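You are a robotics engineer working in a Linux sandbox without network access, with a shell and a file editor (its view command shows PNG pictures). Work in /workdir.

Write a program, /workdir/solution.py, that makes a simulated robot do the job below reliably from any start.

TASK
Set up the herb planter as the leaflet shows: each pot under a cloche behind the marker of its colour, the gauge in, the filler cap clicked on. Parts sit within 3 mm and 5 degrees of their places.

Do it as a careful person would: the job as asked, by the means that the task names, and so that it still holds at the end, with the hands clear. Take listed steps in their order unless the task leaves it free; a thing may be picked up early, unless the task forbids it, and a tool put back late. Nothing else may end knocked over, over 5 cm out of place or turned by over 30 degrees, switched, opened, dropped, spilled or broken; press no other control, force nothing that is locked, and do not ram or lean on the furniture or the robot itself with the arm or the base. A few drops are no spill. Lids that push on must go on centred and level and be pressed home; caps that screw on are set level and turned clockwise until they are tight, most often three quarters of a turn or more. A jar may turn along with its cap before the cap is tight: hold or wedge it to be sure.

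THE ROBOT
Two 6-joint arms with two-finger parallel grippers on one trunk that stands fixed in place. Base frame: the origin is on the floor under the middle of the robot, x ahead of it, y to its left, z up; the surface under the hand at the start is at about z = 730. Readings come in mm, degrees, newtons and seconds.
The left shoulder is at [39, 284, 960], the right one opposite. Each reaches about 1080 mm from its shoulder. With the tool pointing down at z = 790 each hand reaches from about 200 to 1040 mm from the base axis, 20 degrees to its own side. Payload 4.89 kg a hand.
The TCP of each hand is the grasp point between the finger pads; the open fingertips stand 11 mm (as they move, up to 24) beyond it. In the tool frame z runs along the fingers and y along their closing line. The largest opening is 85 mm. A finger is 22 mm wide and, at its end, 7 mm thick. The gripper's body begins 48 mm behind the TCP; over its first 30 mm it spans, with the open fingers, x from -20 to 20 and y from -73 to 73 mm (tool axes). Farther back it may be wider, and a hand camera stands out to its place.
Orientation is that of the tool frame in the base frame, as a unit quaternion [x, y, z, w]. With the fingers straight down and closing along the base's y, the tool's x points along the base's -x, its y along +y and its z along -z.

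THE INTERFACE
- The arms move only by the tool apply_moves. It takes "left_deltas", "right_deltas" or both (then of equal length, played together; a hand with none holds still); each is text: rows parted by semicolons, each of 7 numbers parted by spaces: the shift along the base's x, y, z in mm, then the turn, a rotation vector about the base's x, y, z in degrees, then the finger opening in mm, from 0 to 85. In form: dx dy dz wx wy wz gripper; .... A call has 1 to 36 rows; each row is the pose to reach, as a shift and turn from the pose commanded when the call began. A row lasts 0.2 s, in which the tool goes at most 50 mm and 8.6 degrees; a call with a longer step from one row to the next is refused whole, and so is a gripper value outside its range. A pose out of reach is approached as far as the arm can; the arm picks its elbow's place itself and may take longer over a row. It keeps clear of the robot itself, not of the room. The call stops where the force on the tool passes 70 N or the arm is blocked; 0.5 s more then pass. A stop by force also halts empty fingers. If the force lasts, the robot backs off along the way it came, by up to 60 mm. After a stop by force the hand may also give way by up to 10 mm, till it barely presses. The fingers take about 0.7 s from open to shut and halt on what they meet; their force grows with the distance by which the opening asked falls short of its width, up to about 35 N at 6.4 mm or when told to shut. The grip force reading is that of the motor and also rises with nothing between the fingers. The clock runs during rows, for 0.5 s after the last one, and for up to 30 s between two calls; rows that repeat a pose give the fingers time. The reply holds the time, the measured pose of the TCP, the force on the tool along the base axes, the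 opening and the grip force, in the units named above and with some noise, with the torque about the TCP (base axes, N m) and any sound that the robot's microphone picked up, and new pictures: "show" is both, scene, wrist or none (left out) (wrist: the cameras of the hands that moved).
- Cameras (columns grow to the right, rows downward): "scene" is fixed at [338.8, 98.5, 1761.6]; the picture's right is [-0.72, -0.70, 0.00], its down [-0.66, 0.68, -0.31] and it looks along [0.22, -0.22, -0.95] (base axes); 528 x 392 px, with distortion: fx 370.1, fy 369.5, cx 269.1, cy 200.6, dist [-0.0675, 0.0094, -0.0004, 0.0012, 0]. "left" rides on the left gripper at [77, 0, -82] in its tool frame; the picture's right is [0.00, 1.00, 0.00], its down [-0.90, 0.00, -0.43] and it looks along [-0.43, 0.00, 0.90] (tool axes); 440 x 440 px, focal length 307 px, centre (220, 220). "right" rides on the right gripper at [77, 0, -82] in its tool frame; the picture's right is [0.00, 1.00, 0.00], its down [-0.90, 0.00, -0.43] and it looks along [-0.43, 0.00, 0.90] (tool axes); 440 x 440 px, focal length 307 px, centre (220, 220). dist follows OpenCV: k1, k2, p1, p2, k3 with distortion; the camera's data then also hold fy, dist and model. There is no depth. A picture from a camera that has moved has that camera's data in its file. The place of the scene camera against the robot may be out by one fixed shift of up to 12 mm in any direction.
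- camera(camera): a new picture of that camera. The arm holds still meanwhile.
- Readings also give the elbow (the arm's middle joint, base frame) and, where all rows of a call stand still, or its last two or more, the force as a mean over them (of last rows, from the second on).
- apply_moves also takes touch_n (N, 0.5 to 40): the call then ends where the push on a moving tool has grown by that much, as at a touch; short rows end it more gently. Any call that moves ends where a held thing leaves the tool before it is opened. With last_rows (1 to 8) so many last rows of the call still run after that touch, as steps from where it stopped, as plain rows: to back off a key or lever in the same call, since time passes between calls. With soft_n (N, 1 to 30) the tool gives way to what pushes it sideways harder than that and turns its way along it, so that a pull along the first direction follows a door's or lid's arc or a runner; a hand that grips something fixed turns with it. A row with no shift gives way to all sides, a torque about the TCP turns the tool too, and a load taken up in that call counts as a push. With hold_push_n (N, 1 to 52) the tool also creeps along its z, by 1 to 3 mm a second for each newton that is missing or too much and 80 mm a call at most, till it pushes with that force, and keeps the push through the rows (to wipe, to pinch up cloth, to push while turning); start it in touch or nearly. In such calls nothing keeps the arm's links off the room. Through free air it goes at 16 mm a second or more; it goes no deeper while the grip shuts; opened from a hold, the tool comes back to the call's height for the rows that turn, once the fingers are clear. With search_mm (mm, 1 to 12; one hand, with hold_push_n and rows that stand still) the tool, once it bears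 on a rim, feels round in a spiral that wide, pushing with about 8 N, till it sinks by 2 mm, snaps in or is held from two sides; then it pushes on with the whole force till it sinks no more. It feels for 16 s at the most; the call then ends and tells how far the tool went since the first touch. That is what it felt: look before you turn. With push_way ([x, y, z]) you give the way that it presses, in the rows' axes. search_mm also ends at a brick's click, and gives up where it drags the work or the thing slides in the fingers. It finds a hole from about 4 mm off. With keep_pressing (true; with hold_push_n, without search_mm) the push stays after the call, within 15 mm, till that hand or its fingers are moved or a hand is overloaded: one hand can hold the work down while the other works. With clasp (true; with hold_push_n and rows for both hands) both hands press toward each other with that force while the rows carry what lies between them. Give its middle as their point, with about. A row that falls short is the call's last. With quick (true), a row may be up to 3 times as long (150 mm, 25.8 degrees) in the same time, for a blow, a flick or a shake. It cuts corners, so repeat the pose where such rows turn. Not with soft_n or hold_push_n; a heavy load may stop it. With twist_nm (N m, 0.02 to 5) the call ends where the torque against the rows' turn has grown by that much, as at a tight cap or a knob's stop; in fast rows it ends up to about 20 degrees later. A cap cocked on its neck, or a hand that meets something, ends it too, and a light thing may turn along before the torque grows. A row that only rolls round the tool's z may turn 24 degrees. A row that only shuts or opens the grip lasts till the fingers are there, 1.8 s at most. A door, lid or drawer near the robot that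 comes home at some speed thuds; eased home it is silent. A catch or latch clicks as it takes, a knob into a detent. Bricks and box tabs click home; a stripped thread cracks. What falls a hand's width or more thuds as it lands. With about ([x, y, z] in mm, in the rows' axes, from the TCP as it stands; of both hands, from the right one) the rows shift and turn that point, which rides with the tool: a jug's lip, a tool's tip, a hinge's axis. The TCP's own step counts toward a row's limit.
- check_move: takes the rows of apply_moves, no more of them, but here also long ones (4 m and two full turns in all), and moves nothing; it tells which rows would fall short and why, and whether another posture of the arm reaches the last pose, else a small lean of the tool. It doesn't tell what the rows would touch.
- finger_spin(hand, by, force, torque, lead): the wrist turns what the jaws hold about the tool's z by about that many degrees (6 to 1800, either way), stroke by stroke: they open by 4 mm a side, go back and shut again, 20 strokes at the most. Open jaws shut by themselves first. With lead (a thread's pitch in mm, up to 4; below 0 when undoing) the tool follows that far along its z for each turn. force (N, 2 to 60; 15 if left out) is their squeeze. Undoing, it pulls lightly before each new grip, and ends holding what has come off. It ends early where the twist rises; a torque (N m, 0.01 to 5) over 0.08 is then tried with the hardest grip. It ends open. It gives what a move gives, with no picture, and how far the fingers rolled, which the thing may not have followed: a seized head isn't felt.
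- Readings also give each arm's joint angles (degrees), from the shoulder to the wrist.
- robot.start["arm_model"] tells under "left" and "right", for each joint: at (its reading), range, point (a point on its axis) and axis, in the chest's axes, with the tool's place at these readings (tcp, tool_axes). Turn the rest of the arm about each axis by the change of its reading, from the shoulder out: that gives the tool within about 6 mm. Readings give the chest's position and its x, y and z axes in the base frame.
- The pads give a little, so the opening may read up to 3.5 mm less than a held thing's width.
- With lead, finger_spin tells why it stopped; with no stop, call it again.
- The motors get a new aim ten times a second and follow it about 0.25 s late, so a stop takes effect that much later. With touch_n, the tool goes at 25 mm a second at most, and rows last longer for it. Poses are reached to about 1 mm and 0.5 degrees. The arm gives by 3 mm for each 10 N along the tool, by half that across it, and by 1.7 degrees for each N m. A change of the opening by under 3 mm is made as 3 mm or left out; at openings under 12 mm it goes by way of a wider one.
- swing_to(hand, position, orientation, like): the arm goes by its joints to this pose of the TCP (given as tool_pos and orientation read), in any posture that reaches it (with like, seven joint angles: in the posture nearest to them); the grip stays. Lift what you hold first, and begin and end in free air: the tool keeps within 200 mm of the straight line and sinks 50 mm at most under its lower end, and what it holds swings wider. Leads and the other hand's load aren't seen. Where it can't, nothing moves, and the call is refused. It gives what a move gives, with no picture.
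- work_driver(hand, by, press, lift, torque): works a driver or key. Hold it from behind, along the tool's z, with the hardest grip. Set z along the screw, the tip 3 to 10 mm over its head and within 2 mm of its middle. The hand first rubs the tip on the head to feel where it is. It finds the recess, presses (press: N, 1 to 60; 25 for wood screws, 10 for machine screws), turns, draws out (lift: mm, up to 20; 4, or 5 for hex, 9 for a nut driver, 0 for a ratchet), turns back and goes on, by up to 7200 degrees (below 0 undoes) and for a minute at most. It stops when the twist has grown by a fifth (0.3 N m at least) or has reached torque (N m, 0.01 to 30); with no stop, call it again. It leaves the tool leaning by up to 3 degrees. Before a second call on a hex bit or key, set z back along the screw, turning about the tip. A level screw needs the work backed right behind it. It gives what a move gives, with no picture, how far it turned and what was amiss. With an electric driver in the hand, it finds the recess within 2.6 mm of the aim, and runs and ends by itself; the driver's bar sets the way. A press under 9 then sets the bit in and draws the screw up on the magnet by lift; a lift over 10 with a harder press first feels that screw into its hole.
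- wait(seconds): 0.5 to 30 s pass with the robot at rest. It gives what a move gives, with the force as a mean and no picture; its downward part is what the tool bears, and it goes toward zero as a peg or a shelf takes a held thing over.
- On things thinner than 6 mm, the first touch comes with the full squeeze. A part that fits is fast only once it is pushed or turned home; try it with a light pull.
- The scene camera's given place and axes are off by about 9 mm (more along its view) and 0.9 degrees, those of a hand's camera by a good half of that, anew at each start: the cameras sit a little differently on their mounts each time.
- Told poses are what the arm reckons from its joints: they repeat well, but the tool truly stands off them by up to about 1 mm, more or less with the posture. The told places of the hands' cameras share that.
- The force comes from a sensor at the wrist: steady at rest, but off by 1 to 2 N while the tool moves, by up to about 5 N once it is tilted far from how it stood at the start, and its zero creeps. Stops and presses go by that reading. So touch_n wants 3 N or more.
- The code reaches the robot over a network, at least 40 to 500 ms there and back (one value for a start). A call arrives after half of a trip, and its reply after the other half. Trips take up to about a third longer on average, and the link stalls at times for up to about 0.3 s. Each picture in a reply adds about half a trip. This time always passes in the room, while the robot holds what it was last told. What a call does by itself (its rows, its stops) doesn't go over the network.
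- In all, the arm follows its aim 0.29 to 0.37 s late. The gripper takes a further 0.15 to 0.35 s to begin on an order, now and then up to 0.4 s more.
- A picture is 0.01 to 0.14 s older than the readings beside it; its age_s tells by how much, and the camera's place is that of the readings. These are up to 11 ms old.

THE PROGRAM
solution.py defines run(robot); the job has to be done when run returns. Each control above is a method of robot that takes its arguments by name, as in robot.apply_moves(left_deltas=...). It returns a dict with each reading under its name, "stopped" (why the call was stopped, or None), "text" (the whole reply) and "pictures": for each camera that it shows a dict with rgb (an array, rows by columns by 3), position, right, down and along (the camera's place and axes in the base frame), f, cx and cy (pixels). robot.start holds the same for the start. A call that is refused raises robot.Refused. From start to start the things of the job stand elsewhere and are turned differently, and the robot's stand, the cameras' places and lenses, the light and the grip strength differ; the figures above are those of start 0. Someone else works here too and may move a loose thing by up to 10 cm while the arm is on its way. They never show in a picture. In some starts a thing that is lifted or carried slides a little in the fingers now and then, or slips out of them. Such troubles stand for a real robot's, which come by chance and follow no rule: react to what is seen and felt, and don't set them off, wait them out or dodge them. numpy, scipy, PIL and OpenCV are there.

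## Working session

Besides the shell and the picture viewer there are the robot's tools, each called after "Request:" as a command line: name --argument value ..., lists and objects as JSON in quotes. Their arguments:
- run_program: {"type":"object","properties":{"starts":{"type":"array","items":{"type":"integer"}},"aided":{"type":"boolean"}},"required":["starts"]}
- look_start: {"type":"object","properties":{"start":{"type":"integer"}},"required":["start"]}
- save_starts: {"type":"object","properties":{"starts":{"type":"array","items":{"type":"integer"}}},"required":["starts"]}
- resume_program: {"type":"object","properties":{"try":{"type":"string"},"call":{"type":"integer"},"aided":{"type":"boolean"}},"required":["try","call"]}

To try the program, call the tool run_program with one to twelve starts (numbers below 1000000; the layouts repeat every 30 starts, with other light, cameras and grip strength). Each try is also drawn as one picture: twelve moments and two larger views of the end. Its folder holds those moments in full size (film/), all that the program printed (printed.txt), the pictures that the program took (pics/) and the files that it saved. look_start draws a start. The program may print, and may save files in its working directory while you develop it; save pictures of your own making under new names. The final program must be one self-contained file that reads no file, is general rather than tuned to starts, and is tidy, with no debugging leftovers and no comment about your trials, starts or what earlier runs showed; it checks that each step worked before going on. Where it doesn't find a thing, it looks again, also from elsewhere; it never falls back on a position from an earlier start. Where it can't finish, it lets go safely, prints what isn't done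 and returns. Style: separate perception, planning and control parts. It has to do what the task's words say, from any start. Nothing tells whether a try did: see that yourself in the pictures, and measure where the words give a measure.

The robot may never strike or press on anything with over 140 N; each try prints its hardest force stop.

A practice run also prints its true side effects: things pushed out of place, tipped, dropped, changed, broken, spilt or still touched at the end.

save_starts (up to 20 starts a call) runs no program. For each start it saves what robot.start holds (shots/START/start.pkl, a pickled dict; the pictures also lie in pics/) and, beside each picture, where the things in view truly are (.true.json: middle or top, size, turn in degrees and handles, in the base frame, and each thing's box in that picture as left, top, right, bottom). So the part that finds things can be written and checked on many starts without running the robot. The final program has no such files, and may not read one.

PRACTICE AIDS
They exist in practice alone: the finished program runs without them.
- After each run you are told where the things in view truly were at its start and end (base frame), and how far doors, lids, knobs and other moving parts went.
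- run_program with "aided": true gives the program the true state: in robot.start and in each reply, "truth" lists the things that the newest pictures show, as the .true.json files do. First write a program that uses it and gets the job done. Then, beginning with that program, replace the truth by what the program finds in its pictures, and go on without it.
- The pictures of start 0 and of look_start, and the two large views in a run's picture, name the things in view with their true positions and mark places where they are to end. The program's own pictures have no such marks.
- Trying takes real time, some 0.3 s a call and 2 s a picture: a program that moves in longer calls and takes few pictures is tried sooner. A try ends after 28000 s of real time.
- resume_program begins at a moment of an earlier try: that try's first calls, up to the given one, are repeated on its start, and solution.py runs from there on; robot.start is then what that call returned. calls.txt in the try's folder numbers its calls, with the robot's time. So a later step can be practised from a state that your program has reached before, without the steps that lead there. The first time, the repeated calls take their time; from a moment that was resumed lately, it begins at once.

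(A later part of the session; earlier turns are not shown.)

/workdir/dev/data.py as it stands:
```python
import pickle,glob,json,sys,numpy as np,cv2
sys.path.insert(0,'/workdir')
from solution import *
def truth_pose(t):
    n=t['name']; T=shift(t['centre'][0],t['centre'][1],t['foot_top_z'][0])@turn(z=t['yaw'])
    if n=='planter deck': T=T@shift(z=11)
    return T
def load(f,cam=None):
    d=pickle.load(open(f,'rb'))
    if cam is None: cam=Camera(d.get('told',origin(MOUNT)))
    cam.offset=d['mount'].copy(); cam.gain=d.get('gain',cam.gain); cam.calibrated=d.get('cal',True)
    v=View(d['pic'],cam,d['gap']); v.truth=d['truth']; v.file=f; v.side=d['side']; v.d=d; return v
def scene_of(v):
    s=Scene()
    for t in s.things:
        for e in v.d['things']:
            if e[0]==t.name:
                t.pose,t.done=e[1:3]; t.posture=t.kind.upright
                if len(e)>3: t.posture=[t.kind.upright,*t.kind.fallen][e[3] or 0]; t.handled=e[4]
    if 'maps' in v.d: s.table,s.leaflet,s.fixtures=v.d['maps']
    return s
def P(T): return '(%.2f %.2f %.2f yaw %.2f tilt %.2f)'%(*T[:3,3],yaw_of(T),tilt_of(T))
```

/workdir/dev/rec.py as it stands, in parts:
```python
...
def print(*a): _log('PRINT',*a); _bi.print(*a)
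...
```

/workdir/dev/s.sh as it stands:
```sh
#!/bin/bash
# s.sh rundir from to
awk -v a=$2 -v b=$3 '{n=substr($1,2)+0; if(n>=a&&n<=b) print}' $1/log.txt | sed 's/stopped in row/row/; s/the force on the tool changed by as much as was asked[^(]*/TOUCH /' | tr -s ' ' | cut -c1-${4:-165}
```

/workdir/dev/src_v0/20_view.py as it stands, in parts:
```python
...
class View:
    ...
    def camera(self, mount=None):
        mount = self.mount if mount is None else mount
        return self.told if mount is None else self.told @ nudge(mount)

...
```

Request:
run_program --starts '[50,52,55,57]' --aided true

```text
start 50: the program ran to its end; ended at 2261 s after 1037 calls; force stops 0; side effects: none; picture: runs/025_start50/film.png
truly, at the start (base frame, mm): planter trough middle [577.0, -283.0, 759.0], turned -11.0 degrees; planter deck middle [695.0, 0.0, 753.0], turned 0.0 degrees; red basil pot middle [786.0, -493.0, 768.0], turned -91.0 degrees; red basil marker middle [623.0, 122.0, 759.0], turned 0.0 degrees; cloche middle [594.0, -600.0, 778.0], turned -91.0 degrees; yellow chives pot middle [596.0, -490.0, 768.0], turned -91.0 degrees; yellow chives marker middle [668.0, 122.0, 759.0], turned 0.0 degrees; cloche middle [689.0, -601.0, 778.0], turned -91.0 degrees; blue parsley pot middle [687.0, -465.0, 768.0], turned -23.0 degrees; blue parsley marker middle [578.0, 122.0, 759.0], turned 0.0 degrees; cloche middle [784.0, -603.0, 778.0], turned -91.0 degrees; water gauge middle [735.0, 122.0, 783.0], turned -90.0 degrees; filler cap middle [805.0, 122.0, 748.0], turned -90.0 degrees; leaflet middle [959.0, -247.0, 863.0], turned -90.0 degrees; herb pot board middle [690.0, -546.0, 735.0], turned -91.0 degrees; planter deck board middle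 [695.0, 50.0, 750.0], turned -90.0 degrees
truly, at the end (base frame, mm): planter trough middle [419.0, -21.0, 759.0], turned -90.0 degrees; planter deck middle [418.0, -21.0, 794.0], turned -90.0 degrees; red basil pot middle [429.0, 72.0, 778.0], turned 2.0 degrees; red basil marker middle [376.0, 71.0, 811.0], turned 90.0 degrees; cloche middle [429.0, -5.0, 830.0], turned -34.0 degrees; yellow chives pot middle [428.0, -5.0, 778.0], turned 24.0 degrees; yellow chives marker middle [376.0, -5.0, 811.0], turned 90.0 degrees; cloche middle [427.0, -81.0, 830.0], turned 24.0 degrees; blue parsley pot middle [427.0, -81.0, 778.0], turned 21.0 degrees; blue parsley marker middle [376.0, -81.0, 811.0], turned -90.0 degrees; cloche middle [429.0, 71.0, 830.0], turned -178.0 degrees; water gauge middle [398.0, -138.0, 788.0], turned 131.0 degrees; filler cap middle [440.0, -138.0, 801.0], turned 140.0 degrees; herb pot board middle [690.0, -546.0, 735.0], turned -91.0 degrees
the filler cap: it slipped out of the fingers
the red pot: it slipped out of the fingers
the red pot: DROPPED on purpose
the red pot: it slipped out of the fingers
the red pot: no hand can get at it
the yellow pot: DROPPED on purpose
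the yellow pot: it slipped out of the fingers
the red marker: DROPPED on purpose
the red marker: it slipped out of the fingers
the yellow marker: DROPPED on purpose
the yellow marker: it slipped out of the fingers
the yellow marker: no hand can get at it
the yellow marker: no hand can get at it
the gauge: DROPPED on purpose
the gauge: it slipped out of the fingers
the gauge: no hand can get at it
the gauge: no hand can get at it
the gauge: no hand can get at it
the gauge: no hand can get at it
cloche 1: DROPPED on purpose
cloche 1: it slipped out of the fingers
cloche 1: it slipped out of the fingers
cloche 3: DROPPED on purpose
cloche 3: it slipped out of the fingers
The planter is set up.

start 52: the program ran to its end; ended at 1791 s after 961 calls; force stops 0; side effects: none; picture: runs/025_start52/film.png
truly, at the start (base frame, mm): planter trough middle [727.0, -253.0, 759.0], turned -128.0 degrees; planter deck middle [795.0, 0.0, 753.0], turned 0.0 degrees; red basil pot middle [909.0, -491.0, 768.0], turned 95.0 degrees; red basil marker middle [723.0, 122.0, 759.0], turned 0.0 degrees; cloche middle [700.0, -605.0, 778.0], turned -90.0 degrees; yellow chives pot middle [700.0, -495.0, 768.0], turned -90.0 degrees; yellow chives marker middle [768.0, 122.0, 759.0], turned 0.0 degrees; cloche middle [795.0, -605.0, 778.0], turned -90.0 degrees; blue parsley pot middle [795.0, -495.0, 768.0], turned -90.0 degrees; blue parsley marker middle [678.0, 122.0, 759.0], turned 0.0 degrees; cloche middle [890.0, -605.0, 778.0], turned -90.0 degrees; water gauge middle [835.0, 122.0, 783.0], turned -90.0 degrees; filler cap middle [905.0, 122.0, 748.0], turned -90.0 degrees; herb pot board middle [795.0, -550.0, 735.0], turned -90.0 degrees
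truly, at the end (base frame, mm): planter trough middle [484.0, -16.0, 759.0], turned -89.0 degrees; planter deck middle [483.0, -16.0, 794.0], turned -89.0 degrees; red basil pot middle [492.0, 75.0, 778.0], turned 113.0 degrees; red basil marker middle [440.0, 75.0, 811.0], turned 90.0 degrees; cloche middle [492.0, 75.0, 830.0], turned -120.0 degrees; yellow chives pot middle [493.0, 0.0, 778.0], turned 26.0 degrees; yellow chives marker middle [441.0, -1.0, 811.0], turned -89.0 degrees; cloche middle [493.0, 0.0, 830.0], turned -29.0 degrees; blue parsley pot middle [494.0, -77.0, 778.0], turned -44.0 degrees; blue parsley marker middle [442.0, -78.0, 811.0], turned -89.0 degrees; cloche middle [495.0, -77.0, 830.0], turned -34.0 degrees; water gauge middle [465.0, -134.0, 788.0], turned 94.0 degrees; filler cap middle [507.0, -133.0, 801.0], turned -89.0 degrees
the filler cap: DROPPED on purpose
the filler cap: it slipped out of the fingers
the red pot: DROPPED on purpose
the red pot: it slipped out of the fingers
the yellow pot: DROPPED on purpose
the yellow pot: it slipped out of the fingers
the red marker: DROPPED on purpose
the red marker: it slipped out of the fingers
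the yellow marker: DROPPED on purpose
the yellow marker: it slipped out of the fingers
the gauge: DROPPED on purpose
the gauge: it slipped out of the fingers
the gauge: no hand can get at it
the gauge: no hand can get at it
cloche 1: DROPPED on purpose
cloche 1: it slipped out of the fingers
cloche 3: DROPPED on purpose
cloche 3: it slipped out of the fingers
The planter is set up.

start 55: the program ran to its end; ended at 8687 s after 3654 calls; force stops 0; side effects: pl tab basil on the floor; picture: runs/025_start55/film.png
truly, at the start (base frame, mm): planter trough middle [644.0, -164.0, 759.0], turned 154.0 degrees; planter deck middle [745.0, 50.0, 753.0], turned 0.0 degrees; red basil pot middle [856.0, -455.0, 768.0], turned 20.0 degrees; red basil marker middle [673.0, 172.0, 759.0], turned 0.0 degrees; cloche middle [650.0, -555.0, 778.0], turned -90.0 degrees; yellow chives pot middle [650.0, -445.0, 768.0], turned -90.0 degrees; yellow chives marker middle [718.0, 172.0, 759.0], turned 0.0 degrees; cloche middle [745.0, -555.0, 778.0], turned -90.0 degrees; blue parsley pot middle [736.0, -455.0, 768.0], turned 131.0 degrees; blue parsley marker middle [628.0, 172.0, 759.0], turned 0.0 degrees; cloche middle [840.0, -555.0, 778.0], turned -90.0 degrees; water gauge middle [785.0, 172.0, 783.0], turned -90.0 degrees; filler cap middle [843.0, 170.0, 748.0], turned 109.0 degrees; planter deck board middle [745.0, 100.0, 750.0], turned -90.0 degrees
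truly, at the end (base frame, mm): planter trough middle [434.0, -16.0, 759.0], turned 93.0 degrees; planter deck middle [405.0, -19.0, 801.0], turned -73.0 degrees; red basil pot middle [392.0, 98.0, 822.0], turned 26.0 degrees; cloche middle [650.0, -555.0, 778.0], turned -90.0 degrees; yellow chives pot middle [409.0, 5.0, 811.0], turned 120.0 degrees; yellow chives marker middle [825.0, -46.0, 731.0], turned 73.0 degrees; cloche middle [745.0, -555.0, 778.0], turned -90.0 degrees; blue parsley pot middle [606.0, 139.0, 764.0], turned 51.0 degrees; blue parsley marker middle [845.0, 44.0, 741.0], turned 167.0 degrees; cloche middle [840.0, -555.0, 778.0], turned -90.0 degrees; water gauge middle [647.0, -129.0, 738.0], turned 112.0 degrees; filler cap middle [460.0, -124.0, 808.0], turned 26.0 degrees; herb pot board middle [745.0, -500.0, 735.0], turned -90.0 degrees
k is nowhere to be seen
cloche 2: the deck is nowhere to be seen
cloche 3: the deck is nowhere to be seen
cloche 3: the deck is nowhere to be seen
cloche 3: the deck is nowhere to be seen
cloche 3: the deck is nowhere to be seen
cloche 3: the deck is nowhere to be seen
cloche 3: the deck is nowhere to be seen
cloche 3: the deck is nowhere to be seen
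cloche 3: the deck is nowhere to be seen
the deck: the deck is nowhere to be seen
the deck: the deck is nowhere to be seen
the deck: the deck is nowhere to be seen
the deck: the deck is nowhere to be seen
the deck: the deck is nowhere to be seen
the deck: the deck is nowhere to be seen
the deck: the deck is nowhere to be seen
the deck: the deck is nowhere to be seen
the gauge: the deck is nowhere to be seen
the gauge: the deck is nowhere to be seen
the gauge: the deck is nowhere to be seen
the gauge: the deck is nowhere to be seen
the gauge: the deck is nowhere to be seen
the gauge: the deck is nowhere to be seen
the gauge: the deck is nowhere to be seen
the gauge: the deck is nowhere to be seen
cloche 1: the deck is nowhere to be seen
cloche 1: the deck is nowhere to be seen
cloche 1: the deck is nowhere to be seen
cloche 1: the deck is nowhere to be seen
cloche 1: the deck is nowhere to be seen
cloche 1: the deck is nowhere to be seen
cloche 1: the deck is nowhere to be seen
cloche 1: the deck is nowhere to be seen
cloche 2: the deck is nowhere to be seen
cloche 2: the deck is nowhere to be seen
cloche 2: the deck is nowhere to be seen
cloche 2: the deck is nowhere to be seen
cloche 2: the deck is nowhere to be seen
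cloche 2: the deck is nowhere to be seen
cloche 2: the deck is nowhere to be seen
cloche 2: the deck is nowhere to be seen
cloche 3: the deck is nowhere to be seen
cloche 3: the deck is nowhere to be seen
cloche 3: the deck is nowhere to be seen
cloche 3: the deck is nowhere to be seen
cloche 3: the deck is nowhere to be seen
cloche 3: the deck is nowhere to be seen
cloche 3: the deck is nowhere to be seen
cloche 3: the deck is nowhere to be seen
the deck: the deck is nowhere to be seen
the deck: the deck is nowhere to be seen
the deck: the deck is nowhere to be seen
the deck: the deck is nowhere to be seen
the deck: the deck is nowhere to be seen
the deck: the deck is nowhere to be seen
the deck: the deck is nowhere to be seen
the deck: the deck is nowhere to be seen
Not done: the gauge is not in its place; cloche 1 is not in its place; cloche 2 is not in its place; cloche 3 is not in its place.

start 57: the program ran to its end; ended at 2419 s after 1285 calls; force stops 0; side effects: none; picture: runs/025_start57/film.png
truly, at the start (base frame, mm): planter trough middle [762.0, -223.0, 759.0], turned -162.0 degrees; planter deck middle [795.0, 0.0, 753.0], turned 0.0 degrees; red basil pot middle [878.0, -516.0, 768.0], turned 41.0 degrees; red basil marker middle [723.0, 122.0, 759.0], turned 0.0 degrees; cloche middle [699.0, -598.0, 778.0], turned -91.0 degrees; yellow chives pot middle [701.0, -488.0, 768.0], turned -91.0 degrees; yellow chives marker middle [768.0, 122.0, 759.0], turned 0.0 degrees; cloche middle [794.0, -599.0, 778.0], turned -91.0 degrees; blue parsley pot middle [796.0, -489.0, 768.0], turned -91.0 degrees; blue parsley marker middle [678.0, 122.0, 759.0], turned 0.0 degrees; cloche middle [889.0, -600.0, 778.0], turned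 -91.0 degrees; water gauge middle [835.0, 122.0, 783.0], turned -90.0 degrees; filler cap middle [905.0, 122.0, 748.0], turned -90.0 degrees; planter deck board middle [795.0, 50.0, 750.0], turned -90.0 degrees; herb pot board middle [795.0, -544.0, 735.0], turned -91.0 degrees
truly, at the end (base frame, mm): planter trough middle [484.0, -16.0, 759.0], turned -85.0 degrees; planter deck middle [483.0, -16.0, 794.0], turned -85.0 degrees; red basil pot middle [485.0, 76.0, 778.0], turned -77.0 degrees; red basil marker middle [433.0, 72.0, 811.0], turned 94.0 degrees; cloche middle [486.0, 76.0, 830.0], turned -78.0 degrees; yellow chives pot middle [492.0, 0.0, 778.0], turned 26.0 degrees; yellow chives marker middle [440.0, -3.0, 811.0], turned -86.0 degrees; cloche middle [405.0, -339.0, 759.0], turned 18.0 degrees; blue parsley pot middle [497.0, -76.0, 778.0], turned -41.0 degrees; blue parsley marker middle [446.0, -80.0, 811.0], turned -85.0 degrees; cloche middle [492.0, 1.0, 830.0], turned -26.0 degrees; water gauge middle [473.0, -134.0, 788.0], turned 114.0 degrees; filler cap middle [515.0, -131.0, 801.0], turned 139.0 degrees
the filler cap: DROPPED on purpose
the filler cap: it slipped out of the fingers
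the red pot: DROPPED on purpose
the red pot: it slipped out of the fingers
the yellow pot: DROPPED on purpose
the yellow pot: it slipped out of the fingers
the red marker: DROPPED on purpose
the red marker: it slipped out of the fingers
the yellow marker: DROPPED on purpose
the yellow marker: it slipped out of the fingers
the gauge: DROPPED on purpose
the gauge: it slipped out of the fingers
the gauge: no hand can get at it
cloche 1: DROPPED on purpose
cloche 1: it slipped out of the fingers
cloche 3: it slipped out of the fingers
cloche 3: cloche 3 is nowhere to be seen
cloche 3: cloche 3 is nowhere to be seen
cloche 3: cloche 3 is nowhere to be seen
cloche 3: cloche 3 is nowhere to be seen
cloche 3: cloche 3 is nowhere to be seen
cloche 3: cloche 3 is nowhere to be seen
cloche 3: cloche 3 is nowhere to be seen
cloche 3: cloche 3 is nowhere to be seen
cloche 3: cloche 3 is nowhere to be seen
cloche 3: cloche 3 is nowhere to be seen
cloche 3: cloche 3 is nowhere to be seen
cloche 3: cloche 3 is nowhere to be seen
cloche 3: cloche 3 is nowhere to be seen
cloche 3: cloche 3 is nowhere to be seen
cloche 3: cloche 3 is nowhere to be seen
Not done: cloche 3 is not in its place.
```

```bash
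cd /workdir; cat dev/e.sh; dev/e.sh runs/025_start55 170 | head -120
```

```text
#!/bin/bash
# events of a run
grep -E "PRINT|TRUE|left the tool|FEEL|felt|NOTSUNK|SEAT\?" $1/log.txt | sed 's/stopped in row/row/; s/the commanded pose is now[^(]*//' | tr -s ' ' | cut -c1-${2:-170}
[47 97s] TRUE planter trough [449.0, -20.0, 759.0] yaw 90.0 tilt 0
[133 276s] PRINT the filler cap: DROPPED on purpose
[134 277s] PRINT the filler cap: it slipped out of the fingers
[139 287s] TRUE planter trough [436.0, -17.0, 759.0] yaw 94.0 tilt 0
[139 287s] TRUE filler cap [535.0, -36.0, 738.0] yaw -123.0 tilt 0
[141 292s] SEAT? the filler cap [37, 38] [-0. 4.4 -1.4] [-0. 0. -0.] 0.14/23/0.4 err [ -58.1 -100.9 61.1]
[172 360s] FEEL from (463.9 -130.6 830.0 yaw -41.5 tilt 7.1)
[173 364s] felt [-0.9 1.5 -9.8] [-0.6 -0.5 6.54] time: 364.4 left_tool_pos: [419.6, 570.2, 1019.6] left_orientation: [-0.003, 1.0, -0.001, 0.001] left_contact_force: [0.5
[218 449s] PRINT the red pot: DROPPED on purpose
[219 450s] PRINT the red pot: it slipped out of the fingers
[224 458s] TRUE red basil pot [529.0, -166.0, 758.0] yaw -22.0 tilt 180
[226 463s] SEAT? the red pot [54, 55] [-3.1 -2.5 -1.8] [-0. 0. 0.] 0.25/67/0.3 err [-91.8 245. 18.2] ttilt 180
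[319 670s] PRINT the yellow pot: DROPPED on purpose
[320 672s] PRINT the yellow pot: it slipped out of the fingers
[325 680s] TRUE yellow chives pot [435.0, -263.0, 754.0] yaw 180.0 tilt 78
[327 685s] SEAT? the yellow pot [73, 74] [-4.6 -2.5 0.4] [-0. 0. -0.] 0.12/22/0.8 err [ 7.1 268. 24.4] ttilt 78
[443 917s] PRINT the red marker: DROPPED on purpose
[444 918s] PRINT the red marker: it slipped out of the fingers
[449 928s] TRUE red basil marker [633.0, 14.0, 741.0] yaw 2.0 tilt 90
[451 933s] SEAT? the red marker [98, 99] [-0. 0. -0.] [-0. 0. 0.] 0.00/0/8.0 err [-244.7 58.7 70.5] ttilt 90
[528 1098s] PRINT the yellow marker: DROPPED on purpose
[529 1099s] PRINT the yellow marker: it slipped out of the fingers
[536 1116s] TRUE yellow chives marker [714.0, -68.0, 745.0] yaw 2.0 tilt 48
[538 1121s] SEAT? the yellow marker [114, 115] [15.5 4.3 -0.4] [-0. -0. -0.4] 0.34/31/1.8 err [-315.1 48.2 66.1] ttilt 48
[552 1155s] PRINT the yellow marker: it stood on its edge and was pushed flat
[555 1160s] TRUE yellow chives marker [714.0, -75.0, 731.0] yaw 50.0 tilt 90
[557 1165s] SEAT? the yellow marker [118, 119] [-0. -0. -0.] [-0. 0. -0.] 0.00/0/8.0 err [-320.4 70.5 80.5] ttilt 90
[670 1390s] PRINT the gauge: DROPPED on purpose
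[671 1391s] PRINT the gauge: it slipped out of the fingers
[677 1406s] TRUE water gauge [526.0, 27.0, 738.0] yaw -51.0 tilt 86
[679 1412s] SEAT? the gauge [143, 144] [-1.4 1.9 -3.2] [0. 0. 0.] 0.23/44/0.2 err [ -99.5 -161.7 46.8] ttilt 86
[686 1450s] PRINT the gauge: no hand can get at it
[689 1457s] TRUE water gauge [565.0, 17.0, 738.0] yaw 154.0 tilt 86
[691 1462s] SEAT? the gauge [145, 146] [-3.2 3.5 -0.4] [-0. -0. 0.] 0.23/10/1.1 err [-137.1 -149.8 49.6] ttilt 86
[736 1562s] PRINT the gauge: the deck is not where it was
[751 1601s] TRUE planter deck [405.0, -19.0, 801.0] yaw -73.0 tilt 0
[751 1601s] TRUE red basil pot [392.0, 98.0, 822.0] yaw 26.0 tilt 74
[751 1601s] TRUE red basil marker [429.0, 1325.0, 1.0] yaw 4.0 tilt 90
[751 1601s] TRUE yellow chives pot [409.0, 5.0, 811.0] yaw 120.0 tilt 39
[751 1601s] TRUE yellow chives marker [825.0, -46.0, 731.0] yaw 73.0 tilt 90
[751 1601s] TRUE blue parsley pot [606.0, 139.0, 764.0] yaw 51.0 tilt 77
[751 1601s] TRUE blue parsley marker [845.0, 44.0, 741.0] yaw 167.0 tilt 90
[751 1601s] TRUE water gauge [647.0, -129.0, 738.0] yaw 112.0 tilt 86
[751 1601s] TRUE filler cap [460.0, -124.0, 808.0] yaw 26.0 tilt 0
[753 1606s] SEAT? the deck [155, 156] [-5.3 -1.9 0.5] [-3.9 -1.2 -0.8] 0.28/183/0.2 err [29.2 6.5 -6. ] yaw -14.0
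[757 1619s] SEAT? the deck [157, 158] [-1.7 -1.2 0.3] [-5.4 -0.8 -0.7] 0.25/161/0.2 err [30.3 2.9 -6.2] yaw -13.9
[776 1659s] PRINT the gauge: the deck is nowhere to be seen
[780 1680s] SEAT? the deck [167, 168] [-4.4 -1.2 -2.7] [-3. -1.7 -1. ] 0.28/176/0.2 err [30. 5.6 -9.2] yaw -14.1
[784 1693s] SEAT? the deck [169, 170] [-1.9 -1.4 0.9] [-5.4 -0.9 -0.8] 0.25/160/0.2 err [30.1 3.1 -5.6] yaw -13.9
[802 1730s] PRINT the gauge: the deck is nowhere to be seen
[806 1742s] SEAT? the deck [179, 180] [-6.5 -2.2 1.1] [-3.7 -1.6 -1. ] 0.28/182/0.2 err [28.9 7.6 -5.4] yaw -14.1
[810 1755s] SEAT? the deck [181, 182] [-1.5 -1.7 1.3] [-4.8 -1.1 -0.8] 0.24/155/0.2 err [29.8 2.6 -5.2] yaw -13.9
[829 1794s] PRINT the gauge: the deck is nowhere to be seen
[833 1807s] SEAT? the deck [191, 192] [-4.6 -1.1 -2.1] [-3. -1.7 -1. ] 0.29/183/0.2 err [30. 5.8 -8.6] yaw -14.1
[837 1819s] SEAT? the deck [193, 194] [-1.7 -1.6 1. ] [-5.3 -1.2 -1. ] 0.25/162/0.2 err [29.9 2.9 -5.5] yaw -14.1
[856 1859s] PRINT the gauge: the deck is nowhere to be seen
[860 1872s] SEAT? the deck [203, 204] [-5.3 -1.6 -1. ] [-3.2 -1.7 -1. ] 0.29/184/0.2 err [29.6 6.5 -7.5] yaw -14.2
[864 1884s] SEAT? the deck [205, 206] [-1.5 -1.8 1.4] [-5.3 -0.9 -0.7] 0.25/159/0.2 err [29.7 2.6 -5.1] yaw -13.9
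[882 1922s] PRINT the gauge: the deck is nowhere to be seen
[886 1934s] SEAT? the deck [215, 216] [-5.8 -1.8 0.1] [-3.9 -1.7 -1. ] 0.30/192/0.2 err [29.4 7. -6.4] yaw -14.1
[890 1946s] SEAT? the deck [217, 218] [-1.5 -1.4 0.4] [-5. -0.9 -0.8] 0.26/165/0.2 err [30. 2.7 -6.1] yaw -14.0
[909 1986s] PRINT the deck: the deck is nowhere to be seen
[913 1998s] SEAT? the deck [227, 228] [-5. -2.1 1.2] [-3.9 -1.1 -0.8] 0.26/169/0.2 err [29.1 6.1 -5.3] yaw -13.9
[917 2011s] SEAT? the deck [229, 230] [-2.5 -1.3 0.2] [-5.2 -1.1 -1. ] 0.26/165/0.2 err [30.2 3.7 -6.3] yaw -14.1
[936 2051s] PRINT the deck: the deck is nowhere to be seen
[940 2064s] SEAT? the deck [239, 240] [-5.2 -1.7 -0.1] [-3.9 -1.4 -1. ] 0.29/187/0.2 err [29.5 6.4 -6.6] yaw -14.1
[944 2077s] SEAT? the deck [241, 242] [-1.9 -1.4 0.2] [-4.9 -1. -0.9] 0.25/162/0.2 err [30. 3.1 -6.3] yaw -14.0
[962 2114s] PRINT the deck: the deck is nowhere to be seen
[966 2127s] SEAT? the deck [251, 252] [-4.5 -1.5 -1.5] [-3.5 -1.4 -0.8] 0.28/180/0.2 err [29.7 5.7 -8. ] yaw -14.0
[970 2139s] SEAT? the deck [253, 254] [-2.4 -1.2 0.2] [-5.7 -0.9 -0.8] 0.26/165/0.2 err [30.3 3.6 -6.3] yaw -13.9
[989 2179s] PRINT the deck: the deck is nowhere to be seen
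[993 2192s] SEAT? the deck [263, 264] [-4. -1.6 -0.4] [-3.7 -1.6 -0.9] 0.26/166/0.2 err [29.6 5.2 -6.8] yaw -14.1
[997 2204s] SEAT? the deck [265, 266] [-2.1 -1.2 -0.1] [-5.2 -0.8 -0.8] 0.25/162/0.2 err [30.2 3.3 -6.6] yaw -14.0
[1016 2244s] PRINT the deck: the deck is nowhere to be seen
[1020 2258s] SEAT? the deck [275, 276] [-6.1 -1.9 0.3] [-3.5 -1.8 -1. ] 0.30/194/0.2 err [29.2 7.3 -6.2] yaw -14.2
[1024 2270s] SEAT? the deck [277, 278] [-1.3 -1.3 0.2] [-4.9 -0.9 -0.8] 0.25/158/0.2 err [30.1 2.4 -6.3] yaw -13.9
[1042 2307s] PRINT the deck: the deck is nowhere to be seen
[1046 2320s] SEAT? the deck [287, 288] [ 1.2 -2.5 2. ] [-3.2 -1.1 -0.9] 0.27/167/0.2 err [29.1 -0.1 -4.5] yaw -14.1
[1050 2332s] SEAT? the deck [289, 290] [-1.2 -1.6 0.8] [-4.8 -0.9 -0.7] 0.26/163/0.2 err [29.9 2.4 -5.7] yaw -13.8
[1069 2371s] PRINT the deck: the deck is nowhere to be seen
[1073 2384s] SEAT? the deck [299, 300] [-0.2 -2. -0.2] [-3.1 -0.8 -0.8] 0.29/182/0.2 err [29.5 1.4 -6.7] yaw -14.0
[1077 2396s] SEAT? the deck [301, 302] [-1.8 -1.7 1.4] [-4.7 -1.4 -0.8] 0.23/150/0.2 err [29.7 3. -5.1] yaw -14.0
[1096 2437s] PRINT the deck: the deck is nowhere to be seen
[1100 2450s] SEAT? the deck [311, 312] [-1. -2.3 0.7] [-2.8 -1.3 -0.8] 0.26/160/0.2 err [29.1 2.1 -5.8] yaw -13.9
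[1104 2463s] SEAT? the deck [313, 314] [-2.5 -1.7 0.3] [-4.8 -1.1 -0.9] 0.25/161/0.2 err [29.7 3.7 -6.2] yaw -14.0
[1122 2500s] PRINT the gauge: the deck is nowhere to be seen
[1126 2513s] SEAT? the deck [323, 324] [-4.4 -1.5 -1.2] [-3.2 -1.8 -1. ] 0.28/180/0.2 err [29.7 5.6 -7.6] yaw -14.1
[1130 2526s] SEAT? the deck [325, 326] [-1.9 -1.2 0.6] [-6. -0.8 -0.8] 0.24/155/0.2 err [30.3 3.1 -5.9] yaw -13.9
[1149 2565s] PRINT the gauge: the deck is nowhere to be seen
[1153 2578s] SEAT? the deck [335, 336] [-5.8 -1.9 0.1] [-3.3 -1.5 -0.9] 0.28/178/0.2 err [29.2 7. -6.4] yaw -14.0
[1157 2590s] SEAT? the deck [337, 338] [-2. -1.3 0.5] [-5.2 -1. -0.8] 0.25/157/0.2 err [30.2 3.2 -6. ] yaw -13.9
[1176 2631s] PRINT the gauge: the deck is nowhere to be seen
[1180 2645s] SEAT? the deck [347, 348] [-3.6 -1.6 -0.7] [-3.2 -1.8 -1. ] 0.26/164/0.2 err [29.6 4.8 -7.2] yaw -14.1
[1184 2657s] SEAT? the deck [349, 350] [-3.5 -1.2 -0.4] [-4.7 -1.4 -0.9] 0.26/168/0.2 err [30.1 4.7 -6.9] yaw -14.1
[1202 2695s] PRINT the gauge: the deck is nowhere to be seen
[1206 2708s] SEAT? the deck [359, 360] [-3.8 -1.8 -0. ] [-3.7 -1.8 -1. ] 0.26/170/0.2 err [29.5 4.9 -6.5] yaw -14.1
[1210 2720s] SEAT? the deck [361, 362] [-1.8 -1.5 -0.1] [-4.8 -0.9 -0.9] 0.24/153/0.2 err [30. 3. -6.6] yaw -14.0
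[1228 2759s] PRINT the gauge: the deck is nowhere to be seen
[1232 2772s] SEAT? the deck [371, 372] [-4.3 -1.5 -1.4] [-3.2 -1.5 -0.8] 0.27/176/0.2 err [29.7 5.5 -7.9] yaw -14.0
[1236 2784s] SEAT? the deck [373, 374] [-2.4 -1.1 -0.5] [-4.7 -1. -0.8] 0.24/156/0.2 err [30.3 3.6 -7. ] yaw -14.0
[1255 2824s] PRINT the gauge: the deck is nowhere to be seen
[1259 2838s] SEAT? the deck [383, 384] [-4.2 -1.2 -1.9] [-3.2 -1.6 -0.9] 0.28/177/0.2 err [30. 5.4 -8.4] yaw -14.1
[1263 2850s] SEAT? the deck [385, 386] [-2. -1.5 0.9] [-5. -1. -0.7] 0.25/158/0.2 err [29.9 3.2 -5.6] yaw -13.9
[1281 2888s] PRINT the gauge: the deck is nowhere to be seen
[1285 2901s] SEAT? the deck [395, 396] [-4.4 -1.7 -1.2] [-3.1 -1.2 -0.8] 0.26/163/0.2 err [29.5 5.6 -7.7] yaw -13.9
[1289 2913s] SEAT? the deck [397, 398] [-1.4 -1.4 1.5] [-5.5 -1. -0.9] 0.26/167/0.2 err [30.1 2.6 -5. ] yaw -14.0
[1308 2952s] PRINT the gauge: the deck is nowhere to be seen
[1312 2966s] SEAT? the deck [407, 408] [-5.6 -1.6 -0.7] [-3.3 -2. -1.1] 0.28/181/0.2 err [29.5 6.8 -7.2] yaw -14.3
[1316 2978s] SEAT? the deck [409, 410] [-2. -1.6 0.7] [-5.4 -0.9 -0.9] 0.25/160/0.2 err [29.9 3.2 -5.8] yaw -14.0
[1335 3019s] PRINT the deck: the deck is nowhere to be seen
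[1339 3032s] SEAT? the deck [419, 420] [-4.8 -1.7 0. ] [-3.7 -1.1 -0.8] 0.28/179/0.2 err [29.5 6. -6.5] yaw -13.9
[1343 3044s] SEAT? the deck [421, 422] [-1.9 -1.3 0.6] [-5.8 -0.8 -0.8] 0.26/164/0.2 err [30.1 3.1 -5.9] yaw -14.0
[1361 3082s] PRINT the deck: the deck is nowhere to be seen
[1365 3094s] SEAT? the deck [431, 432] [-4.3 -1.5 -1.9] [-3.1 -1.6 -1. ] 0.30/190/0.2 err [29.7 5.5 -8.4] yaw -14.1
[1369 3107s] SEAT? the deck [433, 434] [-3.8 -1.5 0.6] [-5. -1.6 -1. ] 0.27/170/0.2 err [29.8 5. -5.9] yaw -14.1
[1388 3146s] PRINT the deck: the deck is nowhere to be seen
[1392 3159s] SEAT? the deck [443, 444] [-3.9 -1.4 -1.7] [-3.3 -1.5 -0.9] 0.27/176/0.2 err [29.9 5.1 -8.2] yaw -14.1
[1396 3171s] SEAT? the deck [445, 446] [-1.4 -1.6 0.4] [-4.7 -0.9 -0.8] 0.23/148/0.2 err [29.9 2.6 -6.1] yaw -13.9
[1415 3212s] PRINT the deck: the deck is nowhere to be seen
[1419 3225s] SEAT? the deck [455, 456] [-4.7 -1.4 -2.1] [-3. -1.8 -1. ] 0.29/183/0.2 err [29.8 5.9 -8.6] yaw -14.2
```

View /workdir/runs/025_start55/film.png

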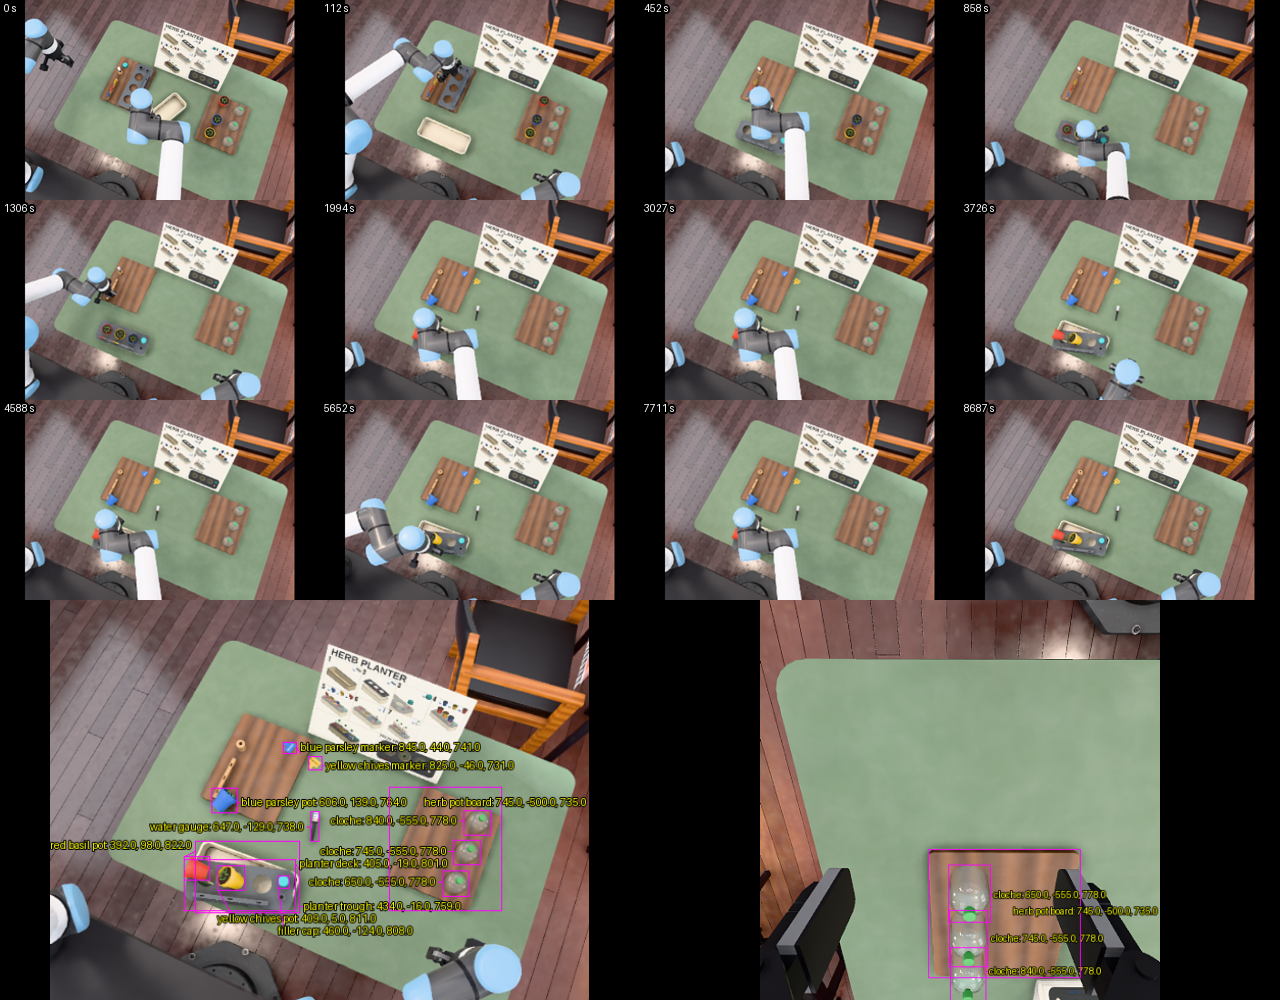

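```bash
cd /workdir && dev/s.sh runs/025_start55 684 752 200; sed -n '712,738p' runs/025_start55/calls.txt | cut -c1-260
```

```text
[686 1450s] PRINT the gauge: no hand can get at it
[689 1457s] look v145 left (546.5 55.5 970.2 yaw -86.9 tilt 0.3) gap 85.3
[689 1457s] TRUE water gauge [565.0, 17.0, 738.0] yaw 154.0 tilt 86
[691 1462s] look v146 left (546.4 55.8 969.9 yaw 13.1 tilt 0.3) gap 85.3
[691 1462s] SEAT? the gauge [145, 146] [-3.2 3.5 -0.4] [-0. -0. 0.] 0.23/10/1.1 err [-137.1 -149.8 49.6] ttilt 86
[691 1462s] fit the gauge p0 [145, 146] (572.5 64.8 740.0 yaw -0.0 tilt 0.0) 0.26/47/0.3 err [ 7.5 47.8 45.5] ttilt 86
[691 1462s] fit the gauge p0 [146, 145] (549.9 40.8 740.0 yaw -0.0 tilt 0.0) 0.18/33/0.3 err [-15.1 23.8 45.5] ttilt 86
[691 1462s] fit the gauge p0 [145, 146] (573.0 64.1 730.0 yaw -0.0 tilt 0.0) 0.27/50/0.3 err [ 8. 47.1 35.5] ttilt 86
[691 1462s] fit the gauge p0 [146, 145] (556.2 39.2 730.0 yaw 0.0 tilt 0.0) 0.25/48/0.3 err [-8.8 22.2 35.5] ttilt 86
[691 1462s] fit the gauge p1 [145, 146] (547.1 -22.4 734.4 yaw 154.9 tilt 85.6) 0.97/294/0.2 err [ 0.5 -0.2 -0.3] ttilt 86
[691 1462s] fit the gauge p1 [145, 146] (610.3 108.3 744.4 yaw -28.3 tilt 85.6) 0.38/115/0.3 err [24.7 53.1 9.7] ttilt 86
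[691 1462s] fit the gauge p1 [145, 146] (547.1 -22.4 734.4 yaw 154.9 tilt 85.6) 0.97/294/0.2 err [ 0.5 -0.2 -0.3] ttilt 86
[691 1462s] fit the gauge p1 [145, 146] (610.5 106.2 734.4 yaw -27.4 tilt 85.6) 0.40/120/0.3 err [25.6 50.7 -0.3] ttilt 86
[694 1475s] look v147 right (562.0 9.9 930.4 yaw 64.6 tilt 0.2) gap 85.3
[694 1475s] fit the gauge p1 [147] (546.9 -21.6 734.4 yaw 155.0 tilt 85.6) 0.99/149/0.2 err [ 0.2 0.7 -0.3] ttilt 86
[696 1478s] look v148 right (562.5 11.0 810.7 yaw 65.0 tilt 0.1) gap 21.6
[696 1478s] fit the gauge p1 [148] (546.4 -21.8 734.4 yaw 154.8 tilt 85.6) 0.99/143/0.2 err [-0.1 0.5 -0.3] ttilt 86
[696 1478s] fit the gauge p1 [147, 148] (546.6 -21.7 734.4 yaw 154.9 tilt 85.6) 0.99/293/0.1 err [ 0. 0.5 -0.3] ttilt 86
[701 1489s] STOP row 12 (right hand): TOUCH (561.7 10.7 753.9 yaw 64.5 tilt 0.3) [0.5 1. 0.8] gap 21.6
[705 1494s] look v149 right (561.6 10.7 756.3 yaw 64.5 tilt 0.1) gap 9.9
[705 1494s] bias the gauge change [0.2 0.7 0.1] [-0.1 -0. 0. ] 0.81/46/0.2 GRASP err [-0.1 0.9 -0.3] ttilt 86 tilt 86
[706 1497s] HANDOVER right the gauge
[709 1503s] look v150 right (607.2 -138.7 929.7 yaw 89.9 tilt 42.7) gap 9.7
[709 1503s] held the gauge change [-0.1 0.4 -0.1] [ 0.1 -0. 0. ] 0.78/43/0.1 GRASP err [-0. 0.7 0.3] ttilt 43 tilt 43
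[724 1538s] look v151 left (607.9 -90.5 953.5 yaw 0.1 tilt 43.1) gap 13.6
[724 1538s] learn the gauge change [ 0.1 -0. -0.4] [-0. 0.1 -0. ] 0.84/43/0.1 GRASP err [ 0.4 -0.8 -0.1] ttilt 43 tilt 43
[727 1545s] look v152 left (424.6 -136.2 938.9 yaw -26.3 tilt 0.2) gap 13.6
[727 1545s] held the gauge change [ 0.1 0. -0.2] [-0. 0. -0.] 0.86/44/0.1 GRASP err [ 0.1 -0.1 -0.5] tilt 0
[727 1545s] fit the deck p0 [152] (436.7 -17.7 792.0 yaw -86.2 tilt 0.0) 0.90/148/0.1 err [ 0.7 -0.7 0.5] yaw -0.2
[729 1547s] look v153 left (425.3 -136.2 897.2 yaw -26.3 tilt 0.2) gap 13.6
[729 1547s] held the gauge change [ 0.1 0. -0.2] [-0. 0. -0.] 0.86/44/0.1 GRASP err [ 0.5 -0.2 -0.2] tilt 0
[729 1547s] fit the deck p0 [153] (436.4 -17.8 792.0 yaw -86.2 tilt 0.0) 0.83/110/0.1 err [ 0.4 -0.8 0.5] yaw -0.2
[734 1559s] STOP row 20 (left hand): TOUCH (424.5 -136.1 839.3 yaw -26.2 tilt 0.1) [ 1.2 0.3 -0.2] gap 17.6
[735 1562s] thud, thud, thud, thud (423.5 -136.0 831.6 yaw -26.2 tilt 0.2) [-3.4 0.5 4.7] gap 17.6
[736 1562s] look v154 left (423.5 -136.0 831.6 yaw -26.2 tilt 0.2) gap 17.6
[736 1562s] held the gauge change [-0. -0. -2.2] [ 0. 0. -0.] 0.19/19/0.2 GRASP err [ -1. 1.2 -14. ] ttilt 9 tilt 0
[736 1562s] fit the deck p0 [154] (436.9 -16.6 792.0 yaw -88.1 tilt 0.0) 0.20/14/0.3 err [29.9 2.4 -6.5] yaw -16.1 ttilt 4
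[736 1562s] fit the deck p0 [154] (436.0 -162.9 792.0 yaw -84.1 tilt 0.0) 0.16/12/0.4 err [ 29. -143.9 -6.5] yaw -12.1 ttilt 4
[736 1562s] fit the deck p0 [154] (427.4 -86.9 792.0 yaw -85.1 tilt 0.0) 0.17/14/0.4 err [ 20.4 -67.9 -6.5] yaw -13.1 ttilt 4
[736 1562s] fit the deck p0 [154] (412.8 -24.9 792.0 yaw -72.7 tilt 0.0) 0.31/22/0.3 err [ 5.8 -5.9 -6.5] yaw -0.7 ttilt 4
[736 1562s] fit the deck p0 [154] (486.1 -41.5 792.0 yaw -148.7 tilt 0.0) 0.06/6/0.5 err [ 79.1 -22.5 -6.5] yaw -76.7 ttilt 4
[736 1562s] PRINT the gauge: the deck is not where it was
[751 1601s] look v155 right (436.2 -17.6 970.1 yaw -3.2 tilt 0.3) gap 85.3
[751 1601s] TRUE planter deck [405.0, -19.0, 801.0] yaw -73.0 tilt 0
[751 1601s] TRUE red basil pot [392.0, 98.0, 822.0] yaw 26.0 tilt 74
[751 1601s] TRUE red basil marker [429.0, 1325.0, 1.0] yaw 4.0 tilt 90
[751 1601s] TRUE yellow chives pot [409.0, 5.0, 811.0] yaw 120.0 tilt 39
[751 1601s] TRUE yellow chives marker [825.0, -46.0, 731.0] yaw 73.0 tilt 90
[751 1601s] TRUE blue parsley pot [606.0, 139.0, 764.0] yaw 51.0 tilt 77
[751 1601s] TRUE blue parsley marker [845.0, 44.0, 741.0] yaw 167.0 tilt 90
[751 1601s] TRUE water gauge [647.0, -129.0, 738.0] yaw 112.0 tilt 86
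[751 1601s] TRUE filler cap [460.0, -124.0, 808.0] yaw 26.0 tilt 0
712 1511.0 s apply_moves
713 1512.3 s apply_moves
714 1513.7 s apply_moves
715 1519.6 s apply_moves
716 1521.0 s apply_moves
717 1522.3 s apply_moves
718 1523.7 s apply_moves
719 1525.6 s apply_moves
720 1527.6 s apply_moves
721 1531.1 s apply_moves
722 1536.1 s apply_moves
723 1537.6 s apply_moves
724 1537.9 s camera
725 1542.3 s apply_moves
726 1544.6 s apply_moves
727 1544.9 s camera
728 1547.2 s apply_moves
729 1547.5 s camera
730 1549.1 s apply_moves
731 1550.5 s apply_moves
732 1551.8 s apply_moves
733 1554.6 s apply_moves
734 1559.4 s apply_moves
735 1562.5 s apply_moves
736 1562.8 s camera
737 1566.6 s apply_moves
738 1569.8 s apply_moves
```

```bash
cd /workdir && cat dev/ov.py | head -40; python3 - <<'E'
import pickle,numpy as np,cv2
ims=[]
for n in (151,152,153,154):
    d=pickle.load(open(f'runs/025_start55/v{n:03d}.pkl','rb'))
    ims.append(d['pic']['rgb'][:,:,::-1])
    print(n,[(t['name'],t['centre'],t['yaw'],t['tilt']) for t in d['truth'] if t['name'][-3:] in('uge','eck','ugh','cap')])
cv2.imwrite('/tmp/a.png',np.vstack([np.hstack(ims[:2]),np.hstack(ims[2:])]))
E
```

```text
"""overlay: python dev/ov.py run out scale n:thing[:held|seat] ..."""
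import sys; sys.path.insert(0,'/workdir/dev')
from data import *
def draw(img,v,groups,pose,S,x0,y0,col=(255,0,255)):
    for e in groups:
        e=e.where(v.shows(apply(pose,e.points)))
        for p in v.project(apply(pose,e.points)): cv2.circle(img,(int(round((p[0]-x0+.5)*S)),int(round((p[1]-y0+.5)*S))),1,col,-1)
def crop(v,c,R,S):
    x0,y0=int(c[0]-R),int(c[1]-R)
    big=cv2.copyMakeBorder(v.raw,300,300,300,300,0)
    return cv2.resize(big[y0+300:y0+300+2*R,x0+300:x0+300+2*R],None,fx=S,fy=S,interpolation=cv2.INTER_CUBIC),x0,y0
def montage(ims,cols,out):
    while len(ims)%cols: ims.append(np.zeros_like(ims[0]))
    cv2.imwrite(out,np.vstack([np.hstack(ims[i:i+cols]) for i in range(0,len(ims),cols)])[...,::-1])
if __name__=='__main__':
    run,out,R,S,cols=sys.argv[1],sys.argv[2],int(sys.argv[3]),int(sys.argv[4]),int(sys.argv[5]); ims=[]
    for a in sys.argv[6:]:
        n,name=a.split(':')[:2]; v=load('%s/v%03d.pkl'%(run,int(n))); s=scene_of(v)
        th=[t for t in s.things if name in t.name][0]
        held=v.d['hold'] and v.d['hold'][0]==th.name
        pose=v.tool@inv(v.d['hold'][1]) if held else th.pose
        c=v.project(apply(pose,np.vstack([p.corners for p in th.kind.solids]).mean(0)))
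        img,x0,y0=crop(v,c,R,S)
        draw(img,v,s.edges(th,apply(inv(pose),v.eye)),pose,S,x0,y0)
        cv2.putText(img,a,(4,14),0,0.5,(255,255,255),1); ims.append(img)
    montage(ims,cols,out)
151 [('planter trough', [436.0, -17.0, 759.0], 94.0, 0), ('planter deck', [436.0, -17.0, 794.0], -86.0, 0), ('water gauge', [607.0, -120.0, 921.0], 174.0, 43), ('filler cap', [466.0, -133.0, 801.0], 15.0, 0)]
152 [('planter trough', [436.0, -17.0, 759.0], 94.0, 0), ('planter deck', [436.0, -17.0, 794.0], -86.0, 0), ('water gauge', [424.0, -136.0, 895.0], 145.0, 0), ('filler cap', [466.0, -133.0, 801.0], 15.0, 0)]
153 [('planter trough', [436.0, -17.0, 759.0], 94.0, 0), ('planter deck', [436.0, -17.0, 794.0], -86.0, 0), ('water gauge', [424.0, -136.0, 853.0], 145.0, 0), ('filler cap', [466.0, -133.0, 801.0], 15.0, 0)]
154 [('planter trough', [434.0, -16.0, 759.0], 93.0, 0), ('planter deck', [407.0, -19.0, 801.0], -72.0, 4), ('water gauge', [424.0, -137.0, 801.0], 145.0, 9), ('filler cap', [464.0, -124.0, 804.0], 27.0, 4)]
```

View /tmp/a.png

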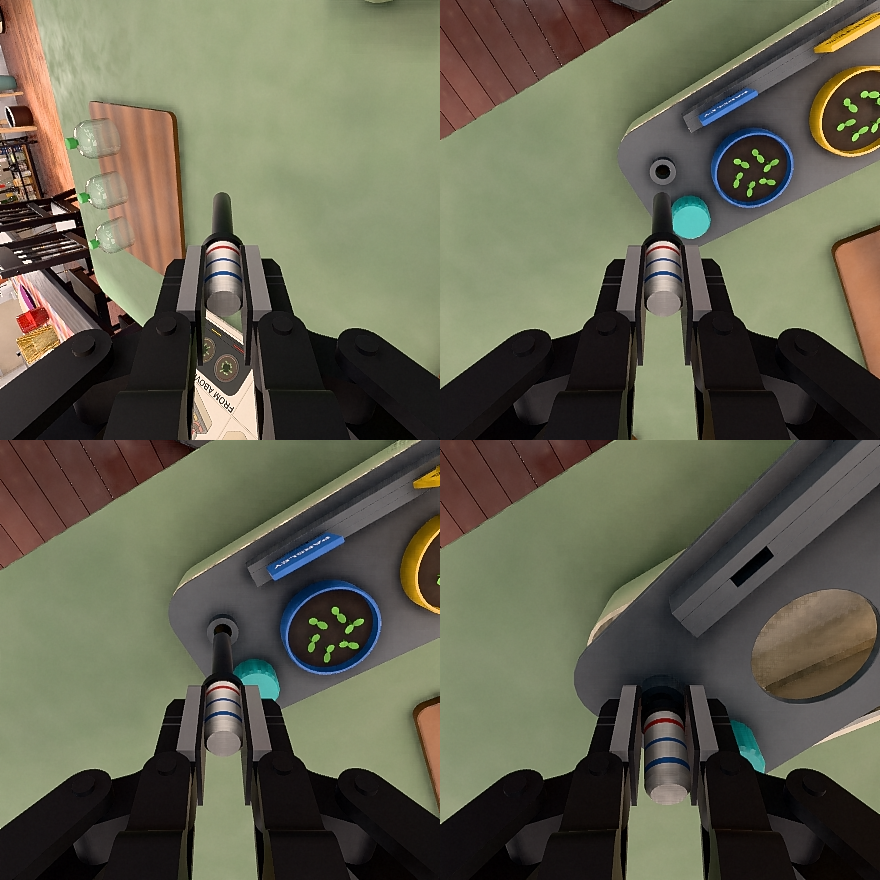

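```bash
cd /workdir && cat > solution.py <<'E'
def run(robot):
    def show(r):
        print({k:v for k,v in r.items() if k.startswith('left') and k[5:] in ('tool_pos','contact_force','finger_gap','finger_force','torque')}, r.get('stopped'), r.get('heard'))
    def truth():
        o=robot.camera(camera='left')
        print([(t['name'][-6:],t['centre'],t['yaw'],t['tilt']) for t in o['truth'] if t['name'][-3:] in('uge','eck')])
    show(robot.start); truth()
    for k in range(11):
        try:
            r=robot.apply_moves(left_deltas='0 0 -2.5 0 0 0 0; 0 0 -5 0 0 0 0',touch_n=4.0)
        except robot.Refused as e:
            print(e); return
        show(r)
    truth()
E
```

```text
(no output)
```

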